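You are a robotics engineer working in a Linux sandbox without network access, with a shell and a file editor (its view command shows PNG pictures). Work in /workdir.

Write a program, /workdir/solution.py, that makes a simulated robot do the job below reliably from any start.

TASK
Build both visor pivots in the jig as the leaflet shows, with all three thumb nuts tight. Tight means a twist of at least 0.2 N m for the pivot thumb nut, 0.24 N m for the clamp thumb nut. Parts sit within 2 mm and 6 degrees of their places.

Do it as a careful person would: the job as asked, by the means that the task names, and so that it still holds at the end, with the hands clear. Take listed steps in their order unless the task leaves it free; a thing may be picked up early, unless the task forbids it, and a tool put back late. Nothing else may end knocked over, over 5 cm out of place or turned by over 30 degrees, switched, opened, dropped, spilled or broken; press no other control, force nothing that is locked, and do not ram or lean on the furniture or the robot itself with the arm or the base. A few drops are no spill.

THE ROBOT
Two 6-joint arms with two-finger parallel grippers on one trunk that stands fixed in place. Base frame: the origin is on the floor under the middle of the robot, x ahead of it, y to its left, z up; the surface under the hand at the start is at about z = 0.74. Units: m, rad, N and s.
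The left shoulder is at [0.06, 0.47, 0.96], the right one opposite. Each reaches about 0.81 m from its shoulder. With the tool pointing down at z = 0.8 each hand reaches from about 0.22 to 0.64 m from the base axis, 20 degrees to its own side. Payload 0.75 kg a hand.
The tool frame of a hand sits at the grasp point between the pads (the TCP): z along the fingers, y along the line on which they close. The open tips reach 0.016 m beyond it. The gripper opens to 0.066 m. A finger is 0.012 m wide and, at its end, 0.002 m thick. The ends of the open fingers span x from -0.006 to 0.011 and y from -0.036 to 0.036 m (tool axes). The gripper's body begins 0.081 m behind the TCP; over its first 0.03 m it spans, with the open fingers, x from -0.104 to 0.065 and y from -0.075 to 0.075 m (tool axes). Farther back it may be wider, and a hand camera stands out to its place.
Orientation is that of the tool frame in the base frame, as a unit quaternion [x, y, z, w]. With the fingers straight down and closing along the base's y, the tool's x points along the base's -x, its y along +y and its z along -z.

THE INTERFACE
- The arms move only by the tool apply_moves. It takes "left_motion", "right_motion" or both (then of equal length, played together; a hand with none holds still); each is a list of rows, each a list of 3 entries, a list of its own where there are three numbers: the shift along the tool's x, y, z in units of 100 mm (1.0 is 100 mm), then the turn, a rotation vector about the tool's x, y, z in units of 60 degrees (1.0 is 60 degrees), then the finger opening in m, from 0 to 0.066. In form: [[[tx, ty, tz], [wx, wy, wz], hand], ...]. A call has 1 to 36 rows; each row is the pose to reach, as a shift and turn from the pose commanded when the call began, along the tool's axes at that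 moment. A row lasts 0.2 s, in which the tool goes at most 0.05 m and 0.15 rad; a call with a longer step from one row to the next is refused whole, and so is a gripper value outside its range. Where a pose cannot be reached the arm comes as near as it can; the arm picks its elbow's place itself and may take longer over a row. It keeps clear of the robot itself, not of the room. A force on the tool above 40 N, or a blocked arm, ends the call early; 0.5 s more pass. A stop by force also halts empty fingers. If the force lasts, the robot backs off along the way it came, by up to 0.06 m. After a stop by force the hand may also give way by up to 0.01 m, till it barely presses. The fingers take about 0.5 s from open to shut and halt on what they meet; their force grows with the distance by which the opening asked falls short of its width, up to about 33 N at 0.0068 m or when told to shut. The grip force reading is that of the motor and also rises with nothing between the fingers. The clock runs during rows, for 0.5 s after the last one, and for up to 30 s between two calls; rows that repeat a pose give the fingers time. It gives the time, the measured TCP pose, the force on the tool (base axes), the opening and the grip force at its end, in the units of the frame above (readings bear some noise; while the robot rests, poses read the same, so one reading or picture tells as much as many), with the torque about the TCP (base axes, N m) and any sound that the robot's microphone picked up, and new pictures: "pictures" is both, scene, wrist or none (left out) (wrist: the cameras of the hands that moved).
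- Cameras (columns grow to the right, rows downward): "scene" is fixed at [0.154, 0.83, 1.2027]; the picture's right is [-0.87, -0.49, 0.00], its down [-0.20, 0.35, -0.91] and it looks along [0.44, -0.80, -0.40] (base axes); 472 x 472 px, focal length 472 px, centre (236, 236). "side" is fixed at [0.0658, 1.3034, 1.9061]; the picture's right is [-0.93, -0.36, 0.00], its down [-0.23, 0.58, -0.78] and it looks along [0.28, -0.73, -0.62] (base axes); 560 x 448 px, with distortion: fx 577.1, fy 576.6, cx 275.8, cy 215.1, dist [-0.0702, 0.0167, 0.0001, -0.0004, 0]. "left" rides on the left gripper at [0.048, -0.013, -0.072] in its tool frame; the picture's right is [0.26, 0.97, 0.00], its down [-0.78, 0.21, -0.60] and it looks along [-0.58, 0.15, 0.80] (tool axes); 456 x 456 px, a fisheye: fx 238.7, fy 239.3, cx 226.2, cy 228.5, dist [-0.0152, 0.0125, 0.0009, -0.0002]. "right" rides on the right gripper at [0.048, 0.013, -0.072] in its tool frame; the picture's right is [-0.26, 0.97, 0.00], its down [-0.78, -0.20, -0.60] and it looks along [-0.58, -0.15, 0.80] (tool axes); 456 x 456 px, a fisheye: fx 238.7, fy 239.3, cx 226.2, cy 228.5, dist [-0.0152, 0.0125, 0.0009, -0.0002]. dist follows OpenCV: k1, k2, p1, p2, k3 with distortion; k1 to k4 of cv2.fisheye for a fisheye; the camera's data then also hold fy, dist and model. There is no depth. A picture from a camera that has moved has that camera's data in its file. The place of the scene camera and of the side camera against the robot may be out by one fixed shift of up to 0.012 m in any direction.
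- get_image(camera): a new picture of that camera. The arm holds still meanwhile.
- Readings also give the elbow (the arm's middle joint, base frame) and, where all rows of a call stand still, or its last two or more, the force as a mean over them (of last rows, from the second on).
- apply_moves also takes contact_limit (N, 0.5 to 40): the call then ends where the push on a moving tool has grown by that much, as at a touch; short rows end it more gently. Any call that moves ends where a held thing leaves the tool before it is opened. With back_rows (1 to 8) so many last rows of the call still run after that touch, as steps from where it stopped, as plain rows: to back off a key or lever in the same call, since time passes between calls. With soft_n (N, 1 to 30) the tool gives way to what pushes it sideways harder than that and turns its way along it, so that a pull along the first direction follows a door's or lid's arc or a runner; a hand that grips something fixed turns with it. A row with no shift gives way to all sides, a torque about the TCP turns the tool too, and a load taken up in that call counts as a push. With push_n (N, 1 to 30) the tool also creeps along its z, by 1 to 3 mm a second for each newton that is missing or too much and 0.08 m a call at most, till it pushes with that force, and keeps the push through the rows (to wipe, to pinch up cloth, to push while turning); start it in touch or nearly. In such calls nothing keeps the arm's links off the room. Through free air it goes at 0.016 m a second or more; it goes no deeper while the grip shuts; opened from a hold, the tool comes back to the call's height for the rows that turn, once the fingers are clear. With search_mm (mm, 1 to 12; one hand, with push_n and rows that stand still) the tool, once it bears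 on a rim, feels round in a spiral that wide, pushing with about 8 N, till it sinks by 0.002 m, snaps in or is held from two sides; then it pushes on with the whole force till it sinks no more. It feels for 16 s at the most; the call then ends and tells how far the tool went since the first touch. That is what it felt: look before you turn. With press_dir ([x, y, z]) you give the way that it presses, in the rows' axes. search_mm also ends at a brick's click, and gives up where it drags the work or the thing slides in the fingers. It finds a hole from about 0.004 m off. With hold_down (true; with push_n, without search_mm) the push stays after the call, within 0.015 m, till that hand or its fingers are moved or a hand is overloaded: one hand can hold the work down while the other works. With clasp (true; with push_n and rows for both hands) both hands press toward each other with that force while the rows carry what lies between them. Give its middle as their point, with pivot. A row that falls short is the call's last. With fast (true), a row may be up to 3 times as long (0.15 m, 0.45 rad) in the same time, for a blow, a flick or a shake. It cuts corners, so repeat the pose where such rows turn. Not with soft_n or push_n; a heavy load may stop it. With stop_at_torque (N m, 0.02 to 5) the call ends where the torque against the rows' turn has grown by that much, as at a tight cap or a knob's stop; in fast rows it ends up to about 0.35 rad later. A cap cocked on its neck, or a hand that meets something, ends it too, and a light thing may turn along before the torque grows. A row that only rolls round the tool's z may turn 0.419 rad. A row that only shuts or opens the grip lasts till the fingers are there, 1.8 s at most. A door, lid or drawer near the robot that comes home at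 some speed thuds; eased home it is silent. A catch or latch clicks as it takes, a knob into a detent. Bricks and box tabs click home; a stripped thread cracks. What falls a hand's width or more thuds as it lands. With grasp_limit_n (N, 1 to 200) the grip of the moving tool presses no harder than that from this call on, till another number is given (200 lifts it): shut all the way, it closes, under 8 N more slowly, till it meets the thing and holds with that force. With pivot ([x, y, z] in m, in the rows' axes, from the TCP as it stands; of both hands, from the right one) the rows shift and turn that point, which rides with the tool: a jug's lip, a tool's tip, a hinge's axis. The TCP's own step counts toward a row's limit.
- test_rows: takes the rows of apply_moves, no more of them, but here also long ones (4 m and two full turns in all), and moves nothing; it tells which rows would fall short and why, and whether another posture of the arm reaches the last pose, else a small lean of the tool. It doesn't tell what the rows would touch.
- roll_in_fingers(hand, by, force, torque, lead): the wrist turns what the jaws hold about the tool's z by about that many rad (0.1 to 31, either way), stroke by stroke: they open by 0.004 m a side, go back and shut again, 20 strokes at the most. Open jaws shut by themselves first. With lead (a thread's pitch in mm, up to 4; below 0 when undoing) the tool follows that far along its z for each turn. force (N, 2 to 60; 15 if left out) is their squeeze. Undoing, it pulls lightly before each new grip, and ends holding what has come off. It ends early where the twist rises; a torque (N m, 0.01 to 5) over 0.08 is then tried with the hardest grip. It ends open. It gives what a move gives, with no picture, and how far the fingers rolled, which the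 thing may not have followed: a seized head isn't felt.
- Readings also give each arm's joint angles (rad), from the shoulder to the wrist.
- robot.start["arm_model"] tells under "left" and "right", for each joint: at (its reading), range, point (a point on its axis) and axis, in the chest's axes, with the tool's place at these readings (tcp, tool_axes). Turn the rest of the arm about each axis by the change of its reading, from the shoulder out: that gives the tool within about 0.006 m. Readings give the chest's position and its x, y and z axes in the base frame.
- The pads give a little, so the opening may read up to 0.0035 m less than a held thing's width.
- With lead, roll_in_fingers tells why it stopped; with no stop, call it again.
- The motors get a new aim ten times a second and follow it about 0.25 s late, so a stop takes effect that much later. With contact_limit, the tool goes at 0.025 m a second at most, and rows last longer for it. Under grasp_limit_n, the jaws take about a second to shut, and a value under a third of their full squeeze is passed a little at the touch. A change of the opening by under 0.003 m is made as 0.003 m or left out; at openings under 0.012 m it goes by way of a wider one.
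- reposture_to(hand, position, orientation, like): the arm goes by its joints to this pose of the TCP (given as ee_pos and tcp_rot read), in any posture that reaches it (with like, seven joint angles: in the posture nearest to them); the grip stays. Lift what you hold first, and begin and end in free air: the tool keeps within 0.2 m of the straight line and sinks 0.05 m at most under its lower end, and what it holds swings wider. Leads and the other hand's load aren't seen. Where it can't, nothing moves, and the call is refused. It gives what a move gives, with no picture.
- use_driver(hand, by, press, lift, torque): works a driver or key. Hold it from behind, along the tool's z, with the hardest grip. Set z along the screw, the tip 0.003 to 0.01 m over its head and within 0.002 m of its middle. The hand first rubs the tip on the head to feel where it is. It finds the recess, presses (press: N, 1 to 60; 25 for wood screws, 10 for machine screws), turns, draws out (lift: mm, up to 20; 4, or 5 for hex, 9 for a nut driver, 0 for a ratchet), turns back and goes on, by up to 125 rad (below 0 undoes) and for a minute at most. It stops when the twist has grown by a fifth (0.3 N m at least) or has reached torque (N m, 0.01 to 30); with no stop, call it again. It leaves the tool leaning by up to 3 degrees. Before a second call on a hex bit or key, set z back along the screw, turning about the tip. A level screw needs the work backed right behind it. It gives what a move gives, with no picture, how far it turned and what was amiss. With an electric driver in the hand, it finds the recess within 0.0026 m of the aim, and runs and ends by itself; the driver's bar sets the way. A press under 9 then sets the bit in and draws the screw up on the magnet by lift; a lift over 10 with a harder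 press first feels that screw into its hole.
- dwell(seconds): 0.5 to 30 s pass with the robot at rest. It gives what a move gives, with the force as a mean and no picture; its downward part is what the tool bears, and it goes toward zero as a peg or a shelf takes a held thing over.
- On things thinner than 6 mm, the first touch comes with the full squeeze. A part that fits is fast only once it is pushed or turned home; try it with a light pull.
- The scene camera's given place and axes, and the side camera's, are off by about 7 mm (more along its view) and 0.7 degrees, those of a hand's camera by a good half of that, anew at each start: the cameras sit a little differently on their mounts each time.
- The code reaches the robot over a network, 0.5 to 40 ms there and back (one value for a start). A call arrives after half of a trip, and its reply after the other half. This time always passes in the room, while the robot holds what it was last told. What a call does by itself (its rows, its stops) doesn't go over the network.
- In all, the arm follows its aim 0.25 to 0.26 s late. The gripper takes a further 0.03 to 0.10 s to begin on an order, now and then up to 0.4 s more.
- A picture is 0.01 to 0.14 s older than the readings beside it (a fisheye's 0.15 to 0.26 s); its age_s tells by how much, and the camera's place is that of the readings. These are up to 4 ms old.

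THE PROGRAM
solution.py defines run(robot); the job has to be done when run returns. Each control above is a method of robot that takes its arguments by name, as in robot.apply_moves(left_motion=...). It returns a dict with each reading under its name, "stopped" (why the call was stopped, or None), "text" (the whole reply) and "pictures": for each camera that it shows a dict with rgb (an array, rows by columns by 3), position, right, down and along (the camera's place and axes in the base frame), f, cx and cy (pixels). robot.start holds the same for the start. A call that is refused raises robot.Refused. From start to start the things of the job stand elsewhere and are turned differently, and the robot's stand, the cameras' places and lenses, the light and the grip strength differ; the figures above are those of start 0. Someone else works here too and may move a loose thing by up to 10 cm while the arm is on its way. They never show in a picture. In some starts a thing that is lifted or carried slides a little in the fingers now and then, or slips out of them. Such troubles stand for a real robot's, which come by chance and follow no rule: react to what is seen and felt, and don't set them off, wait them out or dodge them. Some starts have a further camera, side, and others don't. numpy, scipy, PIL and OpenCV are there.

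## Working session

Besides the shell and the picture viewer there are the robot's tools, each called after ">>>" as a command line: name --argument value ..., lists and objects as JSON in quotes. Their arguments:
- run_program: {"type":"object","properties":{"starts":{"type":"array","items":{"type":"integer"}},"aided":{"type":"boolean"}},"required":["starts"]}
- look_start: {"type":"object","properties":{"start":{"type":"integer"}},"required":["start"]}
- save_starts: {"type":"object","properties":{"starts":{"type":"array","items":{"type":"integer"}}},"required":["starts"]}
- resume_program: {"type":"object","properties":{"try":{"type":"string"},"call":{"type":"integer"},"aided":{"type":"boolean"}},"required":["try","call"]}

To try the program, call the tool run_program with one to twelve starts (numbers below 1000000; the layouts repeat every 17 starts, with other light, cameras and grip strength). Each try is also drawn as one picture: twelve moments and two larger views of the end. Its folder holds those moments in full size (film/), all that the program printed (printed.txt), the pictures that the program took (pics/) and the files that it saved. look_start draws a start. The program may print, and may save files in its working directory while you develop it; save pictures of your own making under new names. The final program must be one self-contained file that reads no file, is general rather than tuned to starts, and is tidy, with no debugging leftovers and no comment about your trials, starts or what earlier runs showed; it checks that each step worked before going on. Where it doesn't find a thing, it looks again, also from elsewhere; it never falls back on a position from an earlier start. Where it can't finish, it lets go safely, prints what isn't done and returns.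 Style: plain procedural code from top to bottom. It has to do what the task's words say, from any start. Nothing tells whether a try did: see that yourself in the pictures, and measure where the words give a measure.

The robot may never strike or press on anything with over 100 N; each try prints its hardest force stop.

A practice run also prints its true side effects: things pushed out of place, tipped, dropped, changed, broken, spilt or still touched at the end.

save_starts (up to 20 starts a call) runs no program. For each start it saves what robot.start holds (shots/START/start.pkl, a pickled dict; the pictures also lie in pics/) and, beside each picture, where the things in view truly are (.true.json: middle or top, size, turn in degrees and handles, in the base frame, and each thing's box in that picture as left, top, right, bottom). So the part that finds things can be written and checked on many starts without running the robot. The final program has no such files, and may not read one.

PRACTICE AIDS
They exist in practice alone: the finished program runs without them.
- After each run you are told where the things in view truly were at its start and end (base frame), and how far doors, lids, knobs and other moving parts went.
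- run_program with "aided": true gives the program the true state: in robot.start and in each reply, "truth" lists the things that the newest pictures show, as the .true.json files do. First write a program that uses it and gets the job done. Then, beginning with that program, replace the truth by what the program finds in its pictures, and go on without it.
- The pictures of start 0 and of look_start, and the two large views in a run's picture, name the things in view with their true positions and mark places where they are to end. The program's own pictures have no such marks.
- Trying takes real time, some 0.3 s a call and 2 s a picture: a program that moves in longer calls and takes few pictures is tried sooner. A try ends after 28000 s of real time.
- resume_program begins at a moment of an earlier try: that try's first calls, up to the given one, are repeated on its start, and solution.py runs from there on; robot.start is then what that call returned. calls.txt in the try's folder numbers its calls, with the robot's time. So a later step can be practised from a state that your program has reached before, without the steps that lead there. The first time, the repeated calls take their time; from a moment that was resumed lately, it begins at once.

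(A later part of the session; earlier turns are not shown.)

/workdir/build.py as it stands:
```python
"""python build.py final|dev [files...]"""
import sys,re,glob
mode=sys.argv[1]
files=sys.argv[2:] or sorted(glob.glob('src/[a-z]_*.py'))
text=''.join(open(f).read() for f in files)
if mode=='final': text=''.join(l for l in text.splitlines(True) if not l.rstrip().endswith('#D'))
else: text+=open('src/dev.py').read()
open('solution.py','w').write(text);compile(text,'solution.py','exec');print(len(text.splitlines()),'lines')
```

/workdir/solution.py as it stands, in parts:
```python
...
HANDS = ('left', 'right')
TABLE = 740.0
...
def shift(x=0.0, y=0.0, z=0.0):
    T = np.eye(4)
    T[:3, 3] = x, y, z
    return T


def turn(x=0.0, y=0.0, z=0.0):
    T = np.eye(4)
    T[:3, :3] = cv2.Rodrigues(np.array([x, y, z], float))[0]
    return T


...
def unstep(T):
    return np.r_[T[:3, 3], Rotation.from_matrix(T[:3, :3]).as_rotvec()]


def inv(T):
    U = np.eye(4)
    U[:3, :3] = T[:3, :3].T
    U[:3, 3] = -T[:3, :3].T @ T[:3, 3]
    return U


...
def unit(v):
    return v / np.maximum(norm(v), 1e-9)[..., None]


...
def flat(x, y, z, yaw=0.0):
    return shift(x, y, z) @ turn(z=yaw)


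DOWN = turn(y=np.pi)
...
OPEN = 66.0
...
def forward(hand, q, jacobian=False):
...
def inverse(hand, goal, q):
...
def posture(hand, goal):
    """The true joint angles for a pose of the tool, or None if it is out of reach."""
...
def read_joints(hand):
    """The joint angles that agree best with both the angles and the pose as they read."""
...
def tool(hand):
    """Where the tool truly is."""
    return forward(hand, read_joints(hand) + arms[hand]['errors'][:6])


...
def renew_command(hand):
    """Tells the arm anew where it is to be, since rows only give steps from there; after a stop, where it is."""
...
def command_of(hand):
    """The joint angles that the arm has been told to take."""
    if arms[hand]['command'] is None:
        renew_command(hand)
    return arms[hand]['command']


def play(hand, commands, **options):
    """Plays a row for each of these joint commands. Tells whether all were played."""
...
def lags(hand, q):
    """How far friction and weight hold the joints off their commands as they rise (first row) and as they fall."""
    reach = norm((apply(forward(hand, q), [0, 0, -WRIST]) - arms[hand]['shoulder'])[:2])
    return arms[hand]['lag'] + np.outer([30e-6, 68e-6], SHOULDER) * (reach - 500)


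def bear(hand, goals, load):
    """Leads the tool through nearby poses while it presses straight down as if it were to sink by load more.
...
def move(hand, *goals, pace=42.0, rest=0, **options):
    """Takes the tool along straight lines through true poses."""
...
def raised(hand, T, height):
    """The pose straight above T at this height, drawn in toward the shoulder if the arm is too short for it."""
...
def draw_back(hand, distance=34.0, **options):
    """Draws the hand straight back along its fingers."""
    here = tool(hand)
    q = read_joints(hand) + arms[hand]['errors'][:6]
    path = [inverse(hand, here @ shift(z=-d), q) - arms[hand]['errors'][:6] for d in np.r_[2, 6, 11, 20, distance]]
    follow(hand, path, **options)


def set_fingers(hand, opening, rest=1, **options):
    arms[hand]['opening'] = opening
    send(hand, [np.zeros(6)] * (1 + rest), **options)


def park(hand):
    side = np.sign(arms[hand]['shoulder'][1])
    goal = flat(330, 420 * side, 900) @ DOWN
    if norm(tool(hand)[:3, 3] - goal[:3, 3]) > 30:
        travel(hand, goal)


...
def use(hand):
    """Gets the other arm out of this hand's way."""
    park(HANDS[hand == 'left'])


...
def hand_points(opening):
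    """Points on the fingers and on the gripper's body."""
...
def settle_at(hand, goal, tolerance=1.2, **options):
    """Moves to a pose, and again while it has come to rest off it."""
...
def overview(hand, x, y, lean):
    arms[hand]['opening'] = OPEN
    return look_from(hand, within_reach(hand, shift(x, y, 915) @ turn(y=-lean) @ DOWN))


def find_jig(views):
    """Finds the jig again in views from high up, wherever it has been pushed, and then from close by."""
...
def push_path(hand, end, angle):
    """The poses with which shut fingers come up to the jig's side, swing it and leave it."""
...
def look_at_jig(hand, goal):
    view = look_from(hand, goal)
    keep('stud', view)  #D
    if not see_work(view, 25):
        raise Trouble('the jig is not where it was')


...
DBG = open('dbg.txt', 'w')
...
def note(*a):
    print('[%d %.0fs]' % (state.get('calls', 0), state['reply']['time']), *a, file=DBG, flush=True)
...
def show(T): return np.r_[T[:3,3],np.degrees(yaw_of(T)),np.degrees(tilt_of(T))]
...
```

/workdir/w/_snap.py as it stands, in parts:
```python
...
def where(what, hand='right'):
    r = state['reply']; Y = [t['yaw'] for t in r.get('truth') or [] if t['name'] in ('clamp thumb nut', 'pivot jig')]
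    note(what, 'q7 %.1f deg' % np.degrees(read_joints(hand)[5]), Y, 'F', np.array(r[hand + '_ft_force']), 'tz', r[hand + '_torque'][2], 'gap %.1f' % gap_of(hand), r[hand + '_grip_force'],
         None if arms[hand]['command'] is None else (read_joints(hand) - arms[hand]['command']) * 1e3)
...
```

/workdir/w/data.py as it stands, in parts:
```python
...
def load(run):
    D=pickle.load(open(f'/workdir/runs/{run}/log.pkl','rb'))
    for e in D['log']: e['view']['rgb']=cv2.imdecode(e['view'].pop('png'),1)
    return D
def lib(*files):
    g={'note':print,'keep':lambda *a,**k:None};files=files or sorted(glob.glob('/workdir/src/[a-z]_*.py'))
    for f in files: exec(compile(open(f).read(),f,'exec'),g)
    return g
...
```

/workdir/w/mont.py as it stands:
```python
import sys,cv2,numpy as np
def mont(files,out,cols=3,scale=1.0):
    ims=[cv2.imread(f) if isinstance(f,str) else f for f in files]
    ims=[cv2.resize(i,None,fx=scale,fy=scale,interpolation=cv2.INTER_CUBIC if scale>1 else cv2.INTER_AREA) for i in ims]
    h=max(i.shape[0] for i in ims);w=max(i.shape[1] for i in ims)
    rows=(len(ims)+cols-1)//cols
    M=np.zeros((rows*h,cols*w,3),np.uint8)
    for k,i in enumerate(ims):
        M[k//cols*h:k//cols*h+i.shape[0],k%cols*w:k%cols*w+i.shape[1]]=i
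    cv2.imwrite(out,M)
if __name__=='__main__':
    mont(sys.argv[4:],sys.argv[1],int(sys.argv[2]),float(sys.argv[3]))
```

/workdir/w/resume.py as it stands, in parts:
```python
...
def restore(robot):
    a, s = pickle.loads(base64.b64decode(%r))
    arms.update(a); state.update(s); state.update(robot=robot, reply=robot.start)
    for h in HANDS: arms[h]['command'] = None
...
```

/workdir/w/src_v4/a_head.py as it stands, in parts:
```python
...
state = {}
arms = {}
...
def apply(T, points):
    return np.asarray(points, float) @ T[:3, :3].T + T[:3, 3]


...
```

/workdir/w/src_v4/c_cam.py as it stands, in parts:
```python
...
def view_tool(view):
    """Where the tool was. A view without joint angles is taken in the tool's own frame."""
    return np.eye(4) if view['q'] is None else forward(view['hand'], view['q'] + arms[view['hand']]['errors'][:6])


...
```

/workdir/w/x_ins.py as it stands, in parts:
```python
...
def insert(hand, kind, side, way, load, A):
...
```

```bash
cd /workdir; grep -h "would meet" runs/*/dbg.txt | sed -E 's/^\[([0-9]+) [0-9]+s\]/\1/' | cut -c1-420 | head -8; echo; grep -c "would meet" runs/01[78]*/dbg.txt; echo; grep -n "^\[25[5-9]\|^\[26[0-9]" runs/018_start44/dbg.txt | cut -c1-600
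```

```text
55 pawl left t 76.0 cmd [0.2655 0.2522 0.7954] err [ 0.1 -0.6 15.7] [-0.28 -0.04  0.22] F [-0.1, -0.8, 2.6] T [0.08, -0.17, 0.11] o 0.0659 0.0 None ["left hand out of reach, approached as far as the arm can: row 2 (row 2: the arm would meet the robot's body; short by 0.014 m and 0.0 rad)", "left joints allow a turn about the tool's z of: [0.524, -0.524]"]
806   > apply_moves ["right hand out of reach, approached as far as the arm can: row 1 (row 1: the arm would meet the robot's body; short by 0.011 m and 0.017 rad)"]
808   > apply_moves ["right hand out of reach, approached as far as the arm can: row 1 (row 1: the arm would meet the robot's body; short by 0.029 m and 0.017 rad)"]
810   > apply_moves ["right hand out of reach, approached as far as the arm can: row 1 (row 1: the arm would meet the robot's body; short by 0.029 m and 0.017 rad)"]
812   > apply_moves ["right hand out of reach, approached as far as the arm can: row 1 (row 1: the arm would meet the robot's body; short by 0.029 m and 0.017 rad)"]
821   > apply_moves ["right hand out of reach, approached as far as the arm can: row 4 (row 4: the arm would meet the robot's body; short by 0.007 m and 0.0 rad)"]
823   > apply_moves ["right hand out of reach, approached as far as the arm can: row 5 (row 5: the arm would meet the robot's body; short by 0.006 m and 0.0 rad)"]
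857   > apply_moves ["right hand out of reach, approached as far as the arm can: row 4 (row 4: the arm would meet the robot's body; short by 0.009 m and 0.0 rad)"]

runs/017_start34/dbg.txt:0
runs/017_start35/dbg.txt:0
runs/017_start36/dbg.txt:0
runs/017_start37/dbg.txt:0
runs/017_start39/dbg.txt:0
runs/017_start40/dbg.txt:0
runs/018_start41/dbg.txt:0
runs/018_start42/dbg.txt:0
runs/018_start43/dbg.txt:0
runs/018_start44/dbg.txt:20
runs/018_start45/dbg.txt:0
runs/018_start48/dbg.txt:0
runs/018_start50/dbg.txt:0
runs/018_start51/dbg.txt:0
runs/018_start52/dbg.txt:0
runs/018_start54/dbg.txt:0
runs/018_start55/dbg.txt:0
runs/018_start57/dbg.txt:0

183:[255 526s] take left pawl [ -0.5  -0.1  -0.9  -0.1   0.1 -11.9] 0.86
184:[256 527s]    arrive [ 0.8 -1.2  0.8 -3.1 -2.6 -0.3]
185:[257 528s]    in hand pawl [-0.9  0.2 -0.2 -4.   2.6  3.3] 0.83 0.74 gap 39.2
186:[259 533s]   > apply_moves ['stopped in row 12 (left hand): the force on the tool passed its limit at 40 N (the readings are from after the stop); the commanded pose is now the measured one']
187:[261 536s]   > apply_moves ['stopped in row 6 (left hand): the force on the tool passed its limit at 40 N (the readings are from after the stop); the commanded pose is now the measured one']
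188:[261 536s] MISHAP the left arm is stopped on its way
```

```bash
cd /workdir; cat w/t_crop.py; cat w/data.py; head -30 runs/018_start44/calls.txt | cut -c1-200; sed -n 255,263p runs/018_start44/calls.txt | cut -c1-300
```

```text
"""t_crop.py RUN size pad calls...   (RUN may be changed inline)"""
import sys,time;sys.path.insert(0,'w')
from data import *
g=lib();G=type('G',(),g);g['note']=lambda *a:None
size=int(sys.argv[1]);pad=int(sys.argv[2]);out=[]
for a in sys.argv[3:]:
    if '_' in a: D=load(a);G.arms.update(D['arms']);G.state.update(D['state']);continue
    raw=a.endswith('r');a=a.rstrip('r')
    for e in [e for e in D['log'] if str(e['call'])==a][:1]:
        v=e['view'];items=[]
        if 'held' in e: items.append((e['kind'],G.view_tool(v)@e['held']))
        if 'pose' in e: items.append((e['kind'],e['pose']))
        if 'jig' in e: items+=[(k,e['jig']@T) for k,T in e['built'][::-1]]+[('jig',e['jig'])]
        im=draw(g,v,items,size=size,pad=pad,crop=bool(items),dots=not raw);cv2.putText(im,'%s %d'%(e['tag'],e['call']),(4,14),0,.5,(0,255,255));out.append(im)
mont(out[:24],'/workdir/w/a.png',max(1,1600//size))
import pickle,cv2,numpy as np,glob,sys
sys.path.insert(0,'/workdir/w')
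from mont import mont
def load(run):
    D=pickle.load(open(f'/workdir/runs/{run}/log.pkl','rb'))
    for e in D['log']: e['view']['rgb']=cv2.imdecode(e['view'].pop('png'),1)
    return D
def lib(*files):
    g={'note':print,'keep':lambda *a,**k:None};files=files or sorted(glob.glob('/workdir/src/[a-z]_*.py'))
    for f in files: exec(compile(open(f).read(),f,'exec'),g)
    return g
np.set_printoptions(suppress=True,precision=1,linewidth=220)
NAMES={'pivot jig':'jig','back plate':'plate','ratchet wheel':'wheel','pawl':'pawl','buffer':'buffer','release catch':'catch','pivot cover':'cover','pivot thumb nut':'nut','clamp thumb nut':'clamp'}
def draw(g,view,items,s=3,crop=True,pad=14,gam=.7,size=None,dots=True):
    U=[]
    for kind,T in items:
        rows=g['visible_edges'](kind,T,view,[i for i in items if i[1] is not T]);u=g['project'](view,g['apply'](g['inv'](g['camera'](view))@T,rows[:,:3]));U.append(u)
    u=np.concatenate(U) if U else np.zeros((0,2))
    a,b=(np.maximum(U[0].min(0)-pad,0).astype(int),np.minimum(U[0].max(0)+pad,455).astype(int)) if crop else (np.zeros(2,int),np.array([456,456]))
    if (b-a).min()<5: a,b=np.zeros(2,int),np.array([456,456])
    if size: s=size/(b-a).max()
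    im=cv2.resize(view['rgb'][a[1]:b[1],a[0]:b[0],::-1],None,fx=s,fy=s,interpolation=cv2.INTER_CUBIC);im=((im/255.)**gam*255).astype(np.uint8)
    fr=g['is_free'](g['prepare'](view),u)
    for p,f in zip((u-a+.5)*s-.5,fr) if dots else (): cv2.circle(im,(int(round(p[0])),int(round(p[1]))),1 if s>3.5 else 0,(255,0,255) if f else (0,255,0),-1)
    return im
def setup(g,D):
    g['state'].clear();g['arms'].clear()
    for h in ('left','right'): g['set_up_arm'](h,D['start'])
def truths(D):
    T={}
    for L in [D['start'].get('truth')]+[e['truth'] for e in D['log']]:
        for t in L or []:
            if not any(n==t['name'] and np.linalg.norm(np.array(c)-t['centre'])<.01 for n,c in T): T[t['name'],tuple(t['centre'])]=t
    return list(T.values())
def calibrated(g,r):
    D=load(r);setup(g,D);er,th,fr=pickle.load(open(f'/workdir/runs/{r}/cal.pkl','rb'));g['state']['front']=fr
    for h in er:g['arms'][h].update(er[h])
    return D,th
RUNS=[r.split('/')[-1] for r in sorted(glob.glob('/workdir/runs/00[78]_*'))]
1 0.8 s reposture_to
2 3.2 s apply_moves
3 4.0 s reposture_to
4 6.5 s apply_moves
5 8.2 s apply_moves
6 10.0 s apply_moves
7 11.5 s apply_moves
8 13.3 s apply_moves
9 15.0 s apply_moves
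10 16.6 s apply_moves
11 18.3 s apply_moves
12 20.1 s apply_moves
13 22.4 s apply_moves
14 23.6 s apply_moves
15 25.3 s apply_moves
16 27.1 s apply_moves
17 28.6 s apply_moves
18 30.4 s apply_moves
19 32.1 s apply_moves
20 33.6 s apply_moves
21 35.4 s apply_moves
22 37.1 s apply_moves
23 44.9 s apply_moves
24 48.1 s apply_moves
25 52.0 s apply_moves
26 56.6 s apply_moves
27 57.5 s apply_moves
28 61.1 s apply_moves
29 65.3 s apply_moves
30 69.9 s apply_moves
255 525.9 s apply_moves
256 527.3 s apply_moves
257 528.5 s apply_moves
258 530.1 s apply_moves
259 533.4 s apply_moves
260 534.1 s reposture_to
261 536.1 s apply_moves
262 536.9 s reposture_to
263 538.4 s apply_moves
```

```bash
cd /workdir; export OMP_NUM_THREADS=1 OPENBLAS_NUM_THREADS=1; cat w/resume.py; cat > w/t_x.py <<'E'
import sys;sys.path.insert(0,'w')
from data import *
g=lib();G=type('G',(),g);g['note']=lambda *a:None
D=load('018_start44');G.arms.update(D['arms']);G.state.update(D['state'])
np.set_printoptions(precision=2)
for e in D['log']:
    if 250<=e['call']<=264 or 802<=e['call']<=823 or 891<=e['call']<=900:
        v=e['view'];T=G.view_tool(v);print(e['call'],e['tag'],v['hand'],'tcp',T[:3,3].round(),'z',T[:3,2],'x',T[:3,0],'wrist',G.apply(T,[0,0,-199.7]).round(),'q',v['q'])
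print(D['start']['arm_model']['left'])
E
python w/t_x.py; cat runs/018_start44/printed.txt | tail -30 | cut -c1-300
```

```text
"""python w/resume.py RUN extra.py : builds a solution.py that restores arms/state from a run and then runs extra's run()"""
import sys,pickle,base64,glob,subprocess
D=pickle.load(open(f'runs/{sys.argv[1]}/log.pkl','rb'))
snap=D['snaps'][int(sys.argv[3])] if len(sys.argv)>3 else pickle.dumps((D['arms'],D['state']))
import os
if os.environ.get('CAL'):
    a,s=pickle.loads(snap);er,th,fr=pickle.load(open(f'runs/{sys.argv[1]}/cal.pkl','rb'))
    for h in er:a[h].update(er[h])
    s['things'].update(left=th['left'],right=th['right']);snap=pickle.dumps((a,s))
open('w/_snap.py','w').write('''
import pickle, base64
def restore(robot):
    a, s = pickle.loads(base64.b64decode(%r))
    arms.update(a); state.update(s); state.update(robot=robot, reply=robot.start)
    for h in HANDS: arms[h]['command'] = None
''' % base64.b64encode(snap)+open(sys.argv[2]).read())
subprocess.run(['python','build.py','dev']+sorted(glob.glob('src/[a-z]_*.py'))+['w/_snap.py'])
250 placed left tcp [388. 131. 829.] z [ 0.  0. -1.] x [-0.27 -0.96 -0.  ] wrist [ 387.  130. 1029.] q [ 0.81  0.58  1.53 -0.05  1.05  2.1 ]
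252 examine left tcp [366. 284. 810.] z [ 0.02  0.3  -0.95] x [-0.9   0.43  0.11] wrist [ 361.  223. 1001.] q [ 0.7   0.42  1.93 -0.34  1.01  0.41]
252 examine left tcp [383. 316. 810.] z [-0.24 -0.19 -0.95] x [-0.85  0.51  0.11] wrist [ 431.  354. 1000.] q [ 0.31  0.42  1.93  0.26  1.   -0.43]
255 hover left tcp [335. 320. 791.] z [-0.01  0.01 -1.  ] x [0.23 0.97 0.  ] wrist [337. 318. 990.] q [ 0.51  0.28  2.23 -0.04  0.66 -1.31]
257 closed left tcp [334. 320. 760.] z [-0.  0. -1.] x [0.23 0.97 0.  ] wrist [334. 319. 960.] q [ 0.51  0.37  2.25 -0.05  0.54 -1.3 ]
805 hover right tcp [ 291. -199.  790.] z [ 0.39  0.07 -0.92] x [ 0.92 -0.    0.39] wrist [ 212. -212.  973.] q [ 1.02  0.29  2.3  -0.81  0.41 -1.4 ]
813 closed right tcp [ 292. -198.  789.] z [ 0.4   0.07 -0.91] x [ 0.92 -0.    0.4 ] wrist [ 213. -213.  972.] q [ 1.02  0.3   2.3  -0.84  0.4  -1.38]
819 examine right tcp [ 356. -175.  813.] z [-0.29  0.1  -0.95] x [-0.64 -0.76  0.11] wrist [ 413. -195. 1004.] q [ 0.64  0.55  1.66  0.35  1.11 -0.43]
819 examine right tcp [ 329. -150.  813.] z [ 0.12 -0.28 -0.95] x [-0.7  -0.7   0.11] wrist [ 304.  -94. 1003.] q [ 0.98  0.55  1.66 -0.22  1.11  0.27]
891 examine right tcp [ 354. -172.  813.] z [-0.29  0.1  -0.95] x [-0.63 -0.77  0.11] wrist [ 411. -193. 1003.] q [ 0.65  0.55  1.66  0.36  1.11 -0.44]
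891 examine right tcp [ 326. -148.  813.] z [ 0.13 -0.28 -0.95] x [-0.7  -0.71  0.11] wrist [ 300.  -93. 1003.] q [ 0.98  0.55  1.66 -0.22  1.11  0.28]
895 hover right tcp [ 290. -199.  789.] z [ 0.39  0.05 -0.92] x [0.9  0.2  0.39] wrist [ 212. -210.  973.] q [ 1.02  0.3   2.29 -0.79  0.42 -1.62]
{'at': [0.699, 0.09529, 0.0, 1.42367, 0.00105, 1.63537, 0.69796], 'range': [[-3.05433, 3.05433], [-1.81514, 1.22173], [0.0, 0.0], [0.03491, 3.10669], [-3.05433, 3.05433], [-1.8326, 2.19911], [-3.05433, 3.05433]], 'point': [[0.06, 0.47, -0.048], [0.06, 0.47, 0.0], [0.06, 0.47, 0.0], [0.1272, 0.4135, 0.293], [0.2801, 0.285, 0.3034], [0.3566, 0.2207, 0.3086], [0.3555, 0.2215, 0.2038]], 'axis': [[0.0, 0.0, -1.0], [0.6434, 0.7655, 0.0], [0.0, 0.0, 0.0], [0.6434, 0.7655, 0.0], [-0.7645, 0.6425, -0.052], [0.6434, 0.7655, -0.001], [0.0102, -0.0073, 0.9999]], 'slides': [False, False, False, False, False, False, False], 'tcp': [0.3546, 0.2222, 0.1088], 'tool_axes': [[-1.0, 0.0003, 0.0094], [0.0003, 1.0, 0.0073], [-0.0094, 0.0073, -0.9999]]}
Mishap: the left arm is stopped on its way
Mishap: the buffer does not sit in its place
Mishap: the right arm is stopped on its way
Mishap: the right arm is stopped on its way
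Mishap: the right arm is stopped on its way
Mishap: the right arm is stopped on its way
Not done: nut 2
```

View /workdir/runs/018_start44/film.png

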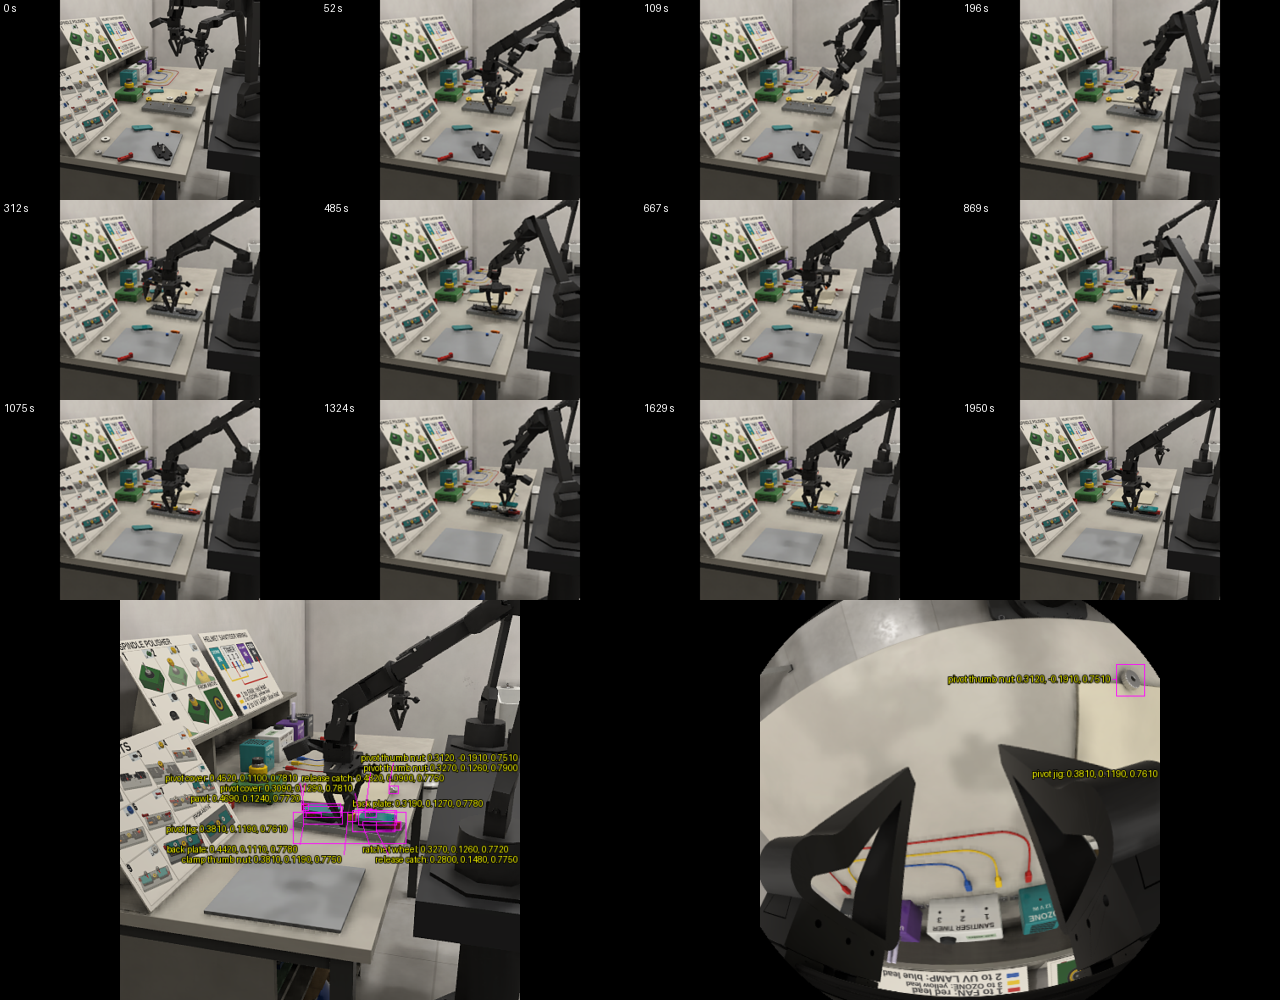

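```bash
cd /workdir; for r in runs/018_*; do echo "== $r"; awk '/force on the tool passed|blocked/{match($0,/^\[[0-9]+/);c=substr($0,2,RLENGTH-1);match($0,/row [0-9]+/);rw=substr($0,RSTART,RLENGTH);match($0,/limit at [0-9]+/);l=substr($0,RSTART+9,RLENGTH-9); if(last!=pl){printf "\n  %s ->",last;pl=last}; printf " %s(%s,%s)",c,rw,l; next} /pull |push |lay aside|drag |take |hover|peck|home|stroke|examine|=====/{last=substr($0,1,90)} END{print ""}' $r/dbg.txt; done
```

```text
== runs/018_start41

  [75 190s] pull left [412.4 138.4 769.8] [ 13.1 -12.4   0. ] 0.0 -> 78(row 6,40) 80(row 5,40)
  [89 213s] pull left [417.3 133.8 770. ] [ 13.1 -12.4   0. ] 0.0 -> 92(row 6,40)
  [145 327s] pull right [355.9  71.4 771.1] [ 8.6 15.8  0. ] 0.28 -> 149(row 5,40) 151(row 5,40) 153(row 5,42)
  [189 421s] push left 1 0.8999999999999999 [ 269.7  162.4  763.7 -101.6    0.3] [261.6 -16. -> 192(row 7,40)
  [201 446s] push left 1 0.8999999999999999 [265.5 154.1 763.6 -99.2   0.4] [264.7 -24.7 764 -> 204(row 16,40)
  [213 473s] pull right [359.8  31.5 770.2] [ 7.1 22.9  0. ] 0.16 -> 216(row 6,40) 218(row 5,40) 220(row 5,40)
  [233 512s] push left 1 0.6 [245.8  82.1 764.2 -79.2   0.5] [270.6 -41.1 765.  -43.1   0.5] -> 235(row 7,40)
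  [244 536s] pull right [363.2  33.2 769.9] [ 7.1 22.9  0. ] 0.16 -> 247(row 6,40) 249(row 5,40) 251(row 5,40)
  [264 574s] push left 1 0.6 [247.1  79.4 763.9 -76.8   0.4] [276.9 -42.7 764.7 -40.7   0.4] -> 267(row 6,40)
  [285 614s] push left 1 0.6 [238.2  78.7 763.7 -70.6   0.4] [281.2 -39.4 764.4 -34.5   0.4] -> 287(row 6,40)
  [295 635s] push left 1 0.6 [238.8  76.8 763.9 -70.    0.4] [282.8 -40.9 764.5 -33.9   0.4] -> 297(row 6,40)
== runs/018_start42

  [77 203s] pull left [429.  -20.2 770.4] [-10.9  14.3   0. ] 0.16 -> 80(row 5,40)
  [91 229s] pull right [417.6  -2.7 769.5] [-14.6 -19.    0. ] 0.04 -> 96(row 5,40)
== runs/018_start43

== runs/018_start44

  [255 526s] take left pawl [ -0.5  -0.1  -0.9  -0.1   0.1 -11.9] 0.86 -> 259(row 12,40) 261(row 6,40)
== runs/018_start45

== runs/018_start48

== runs/018_start50

  [45 134s] pull left [460.7  54.4 769.5] [-25.   25.9   0. ] 0.0 -> 48(row 5,40) 50(row 6,40)
  [61 162s] pull right [434.   79.  772.5] [-33.6 -49.7   0. ] 0.44 -> 64(row 5,40) 66(row 5,40)
== runs/018_start51

  [39 114s] pull left [510.2  -7.2 771.9] [-50.4  32.6   0. ] 0.4 -> 42(row 8,40)
  [67 174s] push right 1 -0.6 [309.3 -80.3 762.7  81.6   0. ] [328.9  43.8 762.7  45.5   0.  -> 70(row 7,40)
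  [79 199s] push right 1 -0.6 [307.8 -68.  763.3  78.5   0.1] [333.9  54.9 763.1  42.4   4.5 -> 81(row 6,40)
  [90 223s] push right 1 -0.6 [306.7 -53.1 762.7  74.6   0.2] [341.2  67.8 762.5  38.5   8.  -> 92(row 6,40)
== runs/018_start52

  [56 158s] pull left [424.6 -89.3 773.1] [-26.2  40.2   0. ] 0.44 -> 59(row 5,40)
== runs/018_start54

  [740 1435s] take left nut [ 2.  -0.4  0.3 -0.   0.  -0. ] 0.65 -> 746(row 1,59)
== runs/018_start55

  [54 151s] pull right [448.3 -47.8 769.4] [-16.3 -17.7   0. ] 0.0 -> 57(row 5,40) 59(row 5,40)
  [69 179s] pull right [433.4 -66.3 772. ] [52.4 94.4  0. ] 0.4 -> 72(row 5,40) 74(row 5,42) 76(row 6,42)
  [86 211s] push right 1 -0.6 [ 346.2 -145.4  763.   100.7    0.1] [324.  -21.7 763.2  64.6  -> 88(row 8,40)
  [108 258s] push right 1 -0.8999999999999999 [ 330.4 -153.7  763.2   98.7    0.2] [331.2  2 -> 110(row 7,40)
  [118 280s] push right 1 -0.8999999999999999 [ 328.8 -149.3  763.1   97.9    0. ] [332.1  2 -> 120(row 7,40)
  [129 304s] push right 1 -0.8999999999999999 [ 327.6 -145.   763.2   96.9    0. ] [334.2  3 -> 131(row 7,40)
  [139 327s] push right 1 -0.8999999999999999 [ 326.6 -142.3  763.5   96.     0. ] [335.8  3 -> 141(row 7,40)
  [171 402s] push right 1 -0.8999999999999999 [ 324.6 -136.7  763.5   94.6    0. ] [338.3  4 -> 173(row 7,40)
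  [182 425s] push right 1 -0.8999999999999999 [ 322.7 -132.4  763.4   93.3    0. ] [340.5  4 -> 184(row 7,40)
  [193 449s] push right 1 -0.8999999999999999 [ 321.8 -123.5  763.1   91.     0.2] [346.6  5 -> 195(row 6,42)
  [204 472s] push right 1 -0.8999999999999999 [ 319.4 -119.1  763.5   89.9    0.1] [347.6  5 -> 206(row 6,40)
  [214 495s] push right 1 -0.6 [ 319.5 -116.4  762.4   89.     0.1] [322.8   9.3 762.6  52.9 -> 216(row 7,40)
  [225 519s] push right 1 -0.6 [ 318.6 -112.3  762.    87.9    0.2] [324.4  13.2 762.1  51.8 -> 227(row 7,40)
  [236 543s] push right 1 -0.6 [ 318.3 -108.4  763.2   87.1    0.2] [325.8  17.  763.5  51.  -> 238(row 7,40)
  [247 566s] push right 1 -0.6 [ 317.7 -105.9  762.8   86.4    0.2] [326.8  19.5 763.1  50.3 -> 249(row 7,40)
  [258 590s] push right 1 -0.6 [316.  -99.4 763.2  84.7   0.1] [328.7  25.6 763.2  48.6   0. -> 260(row 6,40)
  [291 666s] push right 1 -0.6 [315.3 -89.3 763.1  82.1   0.2] [333.7  35.  763.3  46.    0. -> 293(row 6,40)
  [302 689s] push right 1 -0.8999999999999999 [314.6 -84.3 763.4  81.    0.2] [369.9  85.8 7 -> 304(row 6,40)
  [313 712s] push right 1 -0.8999999999999999 [314.3 -76.9 763.   79.1   0.2] [375.3  91.2 7 -> 315(row 6,40)
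  [324 736s] push right 1 -0.6 [314.4 -72.2 763.1  77.8   0.3] [342.1  50.4 763.6  41.7   3. -> 326(row 6,40)
  [335 759s] push right 1 -0.8999999999999999 [313.3 -68.6 763.   76.9   0.2] [380.5  97.1 7 -> 337(row 6,40)
  [346 782s] push right 1 -0.8999999999999999 [313.3 -64.2 762.7  75.8   0.2] [383.8 100.1 7 -> 348(row 6,40)
  [357 806s] push right 1 -0.8999999999999999 [313.  -52.1 763.6  72.8   0.2] [391.9 108.3 7 -> 360(row 4,40)
  [379 854s] pull right [425.3 -19.2 769.9] [-15.1 -18.7   0. ] 0.04 -> 382(row 5,40)
== runs/018_start57
```

```bash
cd /workdir; python w/dbg.py 018_start55 40 150 'found|next|again|risen|poise|sunk' | cut -c1-220; echo; grep -h "pushed\|^\[[0-9 s]*\] push" runs/01[78]*/dbg.txt | cut -c1-170 | awk 'NR%2==1{a=$0;next}{print a; print "      " $0}' | head -90
```

```text
40 calibration 23 [5.5 2.6 2.4 4.7 3 2.6 4.9 1.5 3 1.5 1.3 2.2 2 2 6.2 3 1.7 2 5.8 2.9 4.7 5.6 4.5]
40 left [-26.7 -9.7 6.2 58 -38.4 -25 -0.3 0.6 -0.3 3.3 -3.1 -5.5]
40 right [-18.7 4.5 -11.9 41.2 -34.3 2.8 -0.3 0.1 -1.1 1.1 0.3 -1.3]
40 101s ===== ('plate', 0)
40 plan 514.8903 inf [518.8 35.9 740 167.3 0] front 295.0
43 125s pull right [519 35.5 772.4] [-72.5 -80 0] 0.52 {w .82}
44 arrive [1.6 0.6 0.3 3.7 -0.9 -5.1]
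47 133s pulled [-72 -82.6 0.8] 13.899999999999999
53 jig at [455 -47.5 740 -171.7 0]
53 plan 488.17554 inf [448.4 -48.5 739 -170 0.1] front 295.0 {w[6.7 0.1 -1 | 1 1 28] .71}
54 151s pull right [448.3 -47.8 769.4] [-16.3 -17.7 0] 0.0 {w .79}
55 arrive [0.4 0.6 0.4 3 -4.6 1.2]
57 > apply_moves ['stopped in row 5 (right hand): the force on the tool passed its limit at 40 N (the readings ar
59 > apply_moves ['stopped in row 5 (right hand): the force on the tool passed its limit at 40 N (the readings ar
62 160s pulled [-15.4 -18.8 0.4] 7.3
68 jig at [440 -67.5 740 -169.5 0]
68 plan 575.65314 inf [433.9 -66.4 739.1 -169.7 0.1] front 295.0 {w[5.8 -2.2 -0.9 | -0 2 -3] .73}
69 179s pull right [433.4 -66.3 772] [52.4 94.4 0] 0.4 {w .81}
70 arrive [-0.4 0.3 0.4 1.5 -0.9 -3.1]
72 > apply_moves ['stopped in row 5 (right hand): the force on the tool passed its limit at 40 N (the readings ar
74 > apply_moves ['stopped in row 5 (right hand): the force on the tool passed its limit at 42 N (the readings ar
76 > apply_moves ['stopped in row 6 (right hand): the force on the tool passed its limit at 42 N (the readings ar
78 190s pulled [3.1 6.2 -0.4] 10.1
84 jig at [445 -60 740 -169.3 0]
84 plan 505.44925 inf [436.1 -61.9 738.5 -169.5 0.1] front 295.0 {w[9.1 0.2 -1.5 | -1 2 -4] .74}
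86 push right 1 -0.6 [346.2 -145.4 763 100.7 0.1] [324 -21.7 763.2 64.6 0.1] {w[-1.2 -1.7 1.8 | -1 -2 4] .78}
87 arrive [-0.6 -0.7 -0.2 -1.5 1 -0.5]
88 > apply_moves ['stopped in row 8 (right hand): the force on the tool passed its limit at 40 N (the readings ar
88 pushed [-19.8 108.2 0.9] [4.1 5.7 -1.2]
95 jig at [442.5 -57.5 740 -170.7 0]
95 plan 498.07565 inf [436.2 -58.3 739 -171.4 0.1] front 295.0 {w[6.3 -0.2 -1 | -1 2 -13] .74}
96 232s pull right [436.1 -57.5 769.8] [-12.1 -13.3 0] 0.0 {w .79}
97 arrive [1.8 0.9 2 6.3 -6.2 0.4]
100 237s pulled [-11.9 -13.4 0.6] 7.3
106 jig at [430 -72.5 740 -170.8 0]
106 plan 400.07642 inf [425.1 -71.5 739.2 -170.9 0.1] front 295.0 {w[4.6 -1.8 -0.8 | -1 2 -1] .74}
108 push right 1 -0.8999999999999999 [330.4 -153.7 763.2 98.7 0.2] [331.2 25.1 763.5 44.6 0.2] {w[1.2 -0.2 1.1 | -1 -5 -6] .79}
109 arrive [-0.6 0 0.4 -1.4 1.1 0.5]
110 > apply_moves ['stopped in row 7 (right hand): the force on the tool passed its limit at 40 N (the readings ar
110 pushed [3.2 165 1] [4.7 5 -0.6]
116 jig at [427.5 -70 740 -171.8 0]
116 plan 392.8121 inf [424.5 -69.4 739 -172.3 0.2] front 295.0 {w[2.9 -1 -1 | -1 4 -9] .75}
118 push right 1 -0.8999999999999999 [328.8 -149.3 763.1 97.9 0] [332.1 29.4 763.1 43.8 0] {w[0.8 -1 1.2 | 1 -4 4] .79}
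119 arrive [-0.1 0.5 1 1.9 -1.4 -0.6]
120 > apply_moves ['stopped in row 7 (right hand): the force on the tool passed its limit at 40 N (the readings ar
120 pushed [5.2 165.2 1.8] [5.1 5.2 -0.2]
127 jig at [430 -67.5 740 -172.6 0]
127 plan 383.4203 inf [424.6 -67.2 739.1 -173.6 0.1] front 295.0 {w[5.3 -1 -0.9 | -0 2 -18] .73}
129 push right 1 -0.8999999999999999 [327.6 -145 763.2 96.9 0] [334.2 33.7 763.2 42.7 0] {w[0.6 -1.4 1.3 | 0 -3 9] .79}
130 arrive [0.8 0.5 0.9 -0.3 -5.4 4.9]
131 > apply_moves ['stopped in row 7 (right hand): the force on the tool passed its limit at 40 N (the readings ar
131 pushed [7 165.5 0.4] [3.7 4.8 0]
137 jig at [427.5 -67.5 740 -173.7 0]
137 plan 379.80444 inf [424.4 -65.8 738.9 -174.2 0.2] front 295.0 {w[2.9 -2 -1.1 | 0 4 -9] .71}
139 push right 1 -0.8999999999999999 [326.6 -142.3 763.5 96 0] [335.8 36.3 763.6 41.9 0] {w[0.4 -1.2 1.8 | -0 -5 5] .8}
140 arrive [1 1.5 1.7 8.9 -4.5 0.5]
141 > apply_moves ['stopped in row 7 (right hand): the force on the tool passed its limit at 40 N (the readings ar
141 pushed [10 162.3 -0.2] [2.6 4.2 -0.3]
147 jig at [427.5 -65 740 -174.5 0]
147 344s MISHAP the jig does not come within reach {w[2.9 -1.9 -1.2 | -0 2 -22] .73}

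[189 421s] push left 1 0.8999999999999999 [ 269.7  162.4  763.7 -101.6    0.3] [261.6 -16.3 764.4 -47.4   0.3]
      [192 426s]    pushed [  -6.3 -158.5   -2.9] [-0.7  1.  -0.3]
[201 446s] push left 1 0.8999999999999999 [265.5 154.1 763.6 -99.2   0.4] [264.7 -24.7 764.4 -45.1   0.4]
      [204 452s]    pushed [  18.4 -101.2    3.5] [ 3.6 -7.6 -1.8]
[233 512s] push left 1 0.6 [245.8  82.1 764.2 -79.2   0.5] [270.6 -41.1 765.  -43.1   0.5]
      [235 515s]    pushed [  20.7 -105.9    1.1] [ 3.1 -5.9  0.2]
[264 574s] push left 1 0.6 [247.1  79.4 763.9 -76.8   0.4] [276.9 -42.7 764.7 -40.7   0.4]
      [267 578s]    pushed [  28.5 -107.     5. ] [ 2.4 -5.3 -3.4]
[285 614s] push left 1 0.6 [238.2  78.7 763.7 -70.6   0.4] [281.2 -39.4 764.4 -34.5   0.4]
      [287 617s]    pushed [  37.3 -107.3    0.8] [ 0.   1.  -1.7]
[295 635s] push left 1 0.6 [238.8  76.8 763.9 -70.    0.4] [282.8 -40.9 764.5 -33.9   0.4]
      [297 638s]    pushed [  38.7 -106.3    1.3] [ 2.9 -2.   8. ]
[67 174s] push right 1 -0.6 [309.3 -80.3 762.7  81.6   0. ] [328.9  43.8 762.7  45.5   0. ]
      [70 178s]    pushed [ 20.1 107.5   4.2] [ 4.8  5.9 -1.1]
[79 199s] push right 1 -0.6 [307.8 -68.  763.3  78.5   0.1] [333.9  54.9 763.1  42.4   4.5]
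      [81 202s]    pushed [ 26.3 108.4   6.8] [ 3.8  6.9 -2.2]
[90 223s] push right 1 -0.6 [306.7 -53.1 762.7  74.6   0.2] [341.2  67.8 762.5  38.5   8. ]
      [92 226s]    pushed [ 29.4 101.7   0.5] [ 2.3  4.2 -0.6]
[101 247s] push right 1 -0.6 [306.6 -40.3 762.9  71.5   0.1] [347.6  78.5 762.9  35.4  11.5]
      [104 254s]    pushed [6.2 1.8 1.4] [-16.7 -27.4   9.7]
[136 325s] push right -1 -0.3 [540.6 -38.1 762.8  43.1  19.5] [497.1 -93.  762.8  25.1   0. ]
      [140 332s]    pushed [ -1.5   0.3 -12.9] [ 3.   2.1 -2.2]
[86 211s] push right 1 -0.6 [ 346.2 -145.4  763.   100.7    0.1] [324.  -21.7 763.2  64.6   0.1]
      [88 214s]    pushed [-19.8 108.2   0.9] [ 4.1  5.7 -1.2]
[108 258s] push right 1 -0.8999999999999999 [ 330.4 -153.7  763.2   98.7    0.2] [331.2  25.1 763.5  44.6   0.2]
      [110 261s]    pushed [  3.2 165.    1. ] [ 4.7  5.  -0.6]
[118 280s] push right 1 -0.8999999999999999 [ 328.8 -149.3  763.1   97.9    0. ] [332.1  29.4 763.1  43.8   0. ]
      [120 284s]    pushed [  5.2 165.2   1.8] [ 5.1  5.2 -0.2]
[129 304s] push right 1 -0.8999999999999999 [ 327.6 -145.   763.2   96.9    0. ] [334.2  33.7 763.2  42.7   0. ]
      [131 308s]    pushed [  7.  165.5   0.4] [3.7 4.8 0. ]
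[139 327s] push right 1 -0.8999999999999999 [ 326.6 -142.3  763.5   96.     0. ] [335.8  36.3 763.6  41.9   0. ]
      [141 330s]    pushed [ 10.  162.3  -0.2] [ 2.6  4.2 -0.3]
[171 402s] push right 1 -0.8999999999999999 [ 324.6 -136.7  763.5   94.6    0. ] [338.3  41.5 763.5  40.4   1.2]
      [173 405s]    pushed [ 12.6 165.1   1.4] [ 4.   5.4 -0.5]
[182 425s] push right 1 -0.8999999999999999 [ 322.7 -132.4  763.4   93.3    0. ] [340.5  45.5 763.5  39.1   2.3]
      [184 429s]    pushed [ 18.5 162.6   2.3] [ 2.2  6.2 -1.3]
[193 449s] push right 1 -0.8999999999999999 [ 321.8 -123.5  763.1   91.     0.2] [346.6  53.6 763.5  36.9   5.8]
      [195 452s]    pushed [ 25.3 161.7   0.3] [-1.5 -7.6 13.9]
[204 472s] push right 1 -0.8999999999999999 [ 319.4 -119.1  763.5   89.9    0.1] [347.6  57.4 763.5  35.8   6.9]
      [206 476s]    pushed [ 26.3 164.5   1.4] [ 4.4  5.7 -1.2]
[214 495s] push right 1 -0.6 [ 319.5 -116.4  762.4   89.     0.1] [322.8   9.3 762.6  52.9   0.1]
      [216 499s]    pushed [  1.9 112.7   2.1] [ 4.5  5.6 -1.7]
[225 519s] push right 1 -0.6 [ 318.6 -112.3  762.    87.9    0.2] [324.4  13.2 762.1  51.8   0.2]
      [227 522s]    pushed [  4.9 111.7  -0.3] [3.3 4.4 3.7]
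[236 543s] push right 1 -0.6 [ 318.3 -108.4  763.2   87.1    0.2] [325.8  17.  763.5  51.    0.2]
      [238 546s]    pushed [  4.8 113.6   1.3] [ 3.6  4.7 -0.7]
[247 566s] push right 1 -0.6 [ 317.7 -105.9  762.8   86.4    0.2] [326.8  19.5 763.1  50.3   0.2]
      [249 569s]    pushed [  8.4 112.6   3.9] [ 4.6  5.9 -2.3]
[258 590s] push right 1 -0.6 [316.  -99.4 763.2  84.7   0.1] [328.7  25.6 763.2  48.6   0.1]
      [260 593s]    pushed [ 12.7 111.7   4.9] [ 4.2  6.  -2.1]
[291 666s] push right 1 -0.6 [315.3 -89.3 763.1  82.1   0.2] [333.7  35.  763.3  46.    0.2]
      [293 669s]    pushed [ 13.8 110.1   0.6] [ 3.5  6.2 -1.1]
[302 689s] push right 1 -0.8999999999999999 [314.6 -84.3 763.4  81.    0.2] [369.9  85.8 763.9  26.9  17.3]
      [304 692s]    pushed [ 52.6 155.2   2.9] [ 3.6  6.5 -1.9]
[313 712s] push right 1 -0.8999999999999999 [314.3 -76.9 763.   79.1   0.2] [375.3  91.2 763.5  24.9  19.6]
      [315 715s]    pushed [ 57.6 153.9   1.2] [-1.5 -2.3  0.1]
[324 736s] push right 1 -0.6 [314.4 -72.2 763.1  77.8   0.3] [342.1  50.4 763.6  41.7   3.6]
      [326 739s]    pushed [ 24.1 108.8   0.3] [ 4.3  7.4 -1.2]
[335 759s] push right 1 -0.8999999999999999 [313.3 -68.6 763.   76.9   0.2] [380.5  97.1 763.2  22.8  21.8]
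      [337 762s]    pushed [ 62.5 154.2   3.1] [ 4.8  6.9 -2.2]
[346 782s] push right 1 -0.8999999999999999 [313.3 -64.2 762.7  75.8   0.2] [383.8 100.1 763.1  21.7  23. ]
      [348 786s]    pushed [ 69.3 147.9   4.6] [ 4.1  7.8 -2.9]
[357 806s] push right 1 -0.8999999999999999 [313.  -52.1 763.6  72.8   0.2] [391.9 108.3 763.9  18.7  26.5]
      [360 813s]    pushed [34.1 20.3  1.6] [-5.1 -8.7 -0.1]
```

```bash
cd /workdir; cat build.py; export OMP_NUM_THREADS=1 OPENBLAS_NUM_THREADS=1
cat > w/x_push.py <<'E'
def run(robot):
    restore(robot)
    try:
        hand='right'
        state['things']['jig']=flat(425.1,-71.5,739.2,np.radians(-170.9))
        for trial,(up,ang) in enumerate(((0,-0.25),(8,-0.25),(16,-0.25))):
            use(hand); arms[hand]['opening']=OPEN
            look_at_jig(hand, raised(hand, push_path(hand,1,ang)[0], TABLE+80))
            note('JIG',show(state['things']['jig']))
            set_fingers(hand,0,grasp_limit_n=200)
            path=push_path(hand,1,ang)
            settle_at(hand,path[0],2.5)
            d=unit((path[1]-path[0])[:3,3]); t0=tool(hand)[:3,3]
            q=read_joints(hand); off=arms[hand]['errors'][:6]
            for s in range(12,52,4):
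                goal=shift(*d*s+[0,0,up*np.clip((s-16)/16,0,1)])@path[0]
                q=inverse(hand,goal,q+off)-off
                lag=lags(hand,q); run_=q-read_joints(hand)
                ok=play(hand,[q-np.where(run_>0,*lag)]*3)
                note('up',up,'s',s,'moved',tool(hand)[:3,3]-t0,'F',np.array(state['reply'][hand+'_ft_force']),'lag',(read_joints(hand)-q)*1e3)
                if not ok: break
            bear(hand,[tool(hand)],None)
            move(hand,shift(*d[:2]*-14,4)@tool(hand)); draw_back(hand)
            x,y=state['things']['jig'][:2,3]
            find_jig([overview(hand,x-30-40*k,y+50*k,0) for k in (-1,1)])
        note('JIG',show(state['things']['jig']))
        for hand in HANDS: park(hand)
        rng=np.random.default_rng(0); out=[]
        for hand in HANDS:
            renew_command(hand); side=np.sign(arms[hand]['shoulder'][1]); n=0; q0=command_of(hand); O=inv(forward(hand,q0))
            while n<260:
                a=rng.uniform(-np.pi,np.pi); l=rng.uniform(0,0.85)
                T=shift(rng.uniform(215,360),side*rng.uniform(-60,640),rng.uniform(755,800))@turn(l*np.cos(a),l*np.sin(a))@turn(z=rng.uniform(-np.pi,np.pi))@DOWN
                q=posture(hand,T)
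                if q is None or apply(T,hand_points(20))[:,0].min()>230: continue
                n+=1; q=q-arms[hand]['errors'][:6]
                rows=[unstep(O@forward(hand,q0+(q-q0)*k)) for k in (1/3,2/3,1)]
                motion=[[[float(v) for v in d[:3]/100],[float(v) for v in d[3:]*3/np.pi],0.03] for d in rows]
                try: r=robot.test_rows(**{hand+'_motion':motion}); text=r['text']
                except robot.Refused as e: text='REFUSED '+str(e)
                out.append((hand,forward(hand,q),q,text))
        pickle.dump(out,open('body.pkl','wb'))
    except Exception:
        traceback.print_exc(file=DBG); traceback.print_exc(limit=-2)
    DBG.flush()
E
python - <<'E'
import pickle
D=pickle.load(open('/workdir/runs/018_start55/log.pkl','rb'));print(sorted(D['snaps']))
E
python w/resume.py 018_start55 w/x_push.py 40; tail -5 solution.py
```

```text
"""python build.py final|dev [files...]"""
import sys,re,glob
mode=sys.argv[1]
files=sys.argv[2:] or sorted(glob.glob('src/[a-z]_*.py'))
text=''.join(open(f).read() for f in files)
if mode=='final': text=''.join(l for l in text.splitlines(True) if not l.rstrip().endswith('#D'))
else: text+=open('src/dev.py').read()
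open('solution.py','w').write(text);compile(text,'solution.py','exec');print(len(text.splitlines()),'lines')
[40, 169, 289, 423, 470, 568, 589, 625, 647, 670, 692, 738, 768, 794, 826, 886, 990]
2054 lines
    if abs(wrap(yaw_of(J)-yaw_of(state['things']['jig'])))>1.5: J=J@turn(z=np.pi)
    c=[(unstep(inv(J@place_of(kind,side))@true_pose(t))*[1,1,1,57.3,57.3,57.3],t['tilt']) for t in L if NAMES.get(t['name'])==kind]
    if c: note('TRUE',kind,side,*min(c,key=lambda d:norm(d[0][:3])))
def snap(label):
    SNAPS[state['calls']] = pickle.dumps((arms, {k: v for k, v in state.items() if k not in ('robot', 'reply', 'views')})); note('=====', label)
```

>>> resume_program --try "018_start55" --call 106 --aided true

```text
start 55: the program ran to its end; ended at 376 s after 584 calls; force stops 8, the hardest at 46 N; side effects: none; picture: runs/019_start55/film.png
truly, at the start (base frame, m): pivot jig middle [0.507, 0.035, 0.761], turned -13.0 degrees; back plate middle [0.425, 0.263, 0.766], turned 90.0 degrees; ratchet wheel middle [0.505, 0.213, 0.752], turned 88.0 degrees; pawl middle [0.607, 0.313, 0.752], turned 130.0 degrees; buffer middle [0.417, 0.4, 0.752], turned 76.0 degrees; release catch middle [0.367, 0.364, 0.753], turned -126.0 degrees; pivot cover middle [0.616, 0.176, 0.751], turned 69.0 degrees; back plate middle [0.36, -0.275, 0.766], turned 113.0 degrees; ratchet wheel middle [0.499, -0.31, 0.752], turned 157.0 degrees; pawl middle [0.433, -0.212, 0.752], turned -5.0 degrees; buffer middle [0.408, -0.436, 0.744], turned 69.0 degrees; release catch middle [0.474, -0.411, 0.756], turned 175.0 degrees; pivot cover middle [0.565, -0.23, 0.752], turned -85.0 degrees; pivot thumb nut middle [0.543, 0.381, 0.753], turned -74.0 degrees;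 pivot thumb nut middle [0.446, -0.31, 0.753], turned -172.0 degrees; clamp thumb nut middle [0.55, -0.39, 0.756], turned -87.0 degrees
truly, at the end (base frame, m): pivot jig middle [0.412, -0.056, 0.761], turned 0.0 degrees; back plate middle [0.425, 0.263, 0.766], turned 90.0 degrees; ratchet wheel middle [0.505, 0.213, 0.752], turned 88.0 degrees; pawl middle [0.607, 0.313, 0.752], turned 130.0 degrees; buffer middle [0.417, 0.4, 0.752], turned 76.0 degrees; release catch middle [0.367, 0.364, 0.753], turned -126.0 degrees; pivot cover middle [0.616, 0.176, 0.751], turned 69.0 degrees; back plate middle [0.36, -0.275, 0.766], turned 113.0 degrees; ratchet wheel middle [0.499, -0.31, 0.752], turned 157.0 degrees; pawl middle [0.433, -0.212, 0.752], turned -5.0 degrees; buffer middle [0.408, -0.436, 0.744], turned 69.0 degrees; release catch middle [0.474, -0.411, 0.756], turned 175.0 degrees; pivot cover middle [0.565, -0.23, 0.752], turned -85.0 degrees; pivot thumb nut middle [0.543, 0.381, 0.753], turned -74.0 degrees; pivot thumb nut middle [0.446, -0.31, 0.753], turned -172.0 degrees; clamp thumb nut middle [0.55, -0.39, 0.756], turned -87.0 degrees
```

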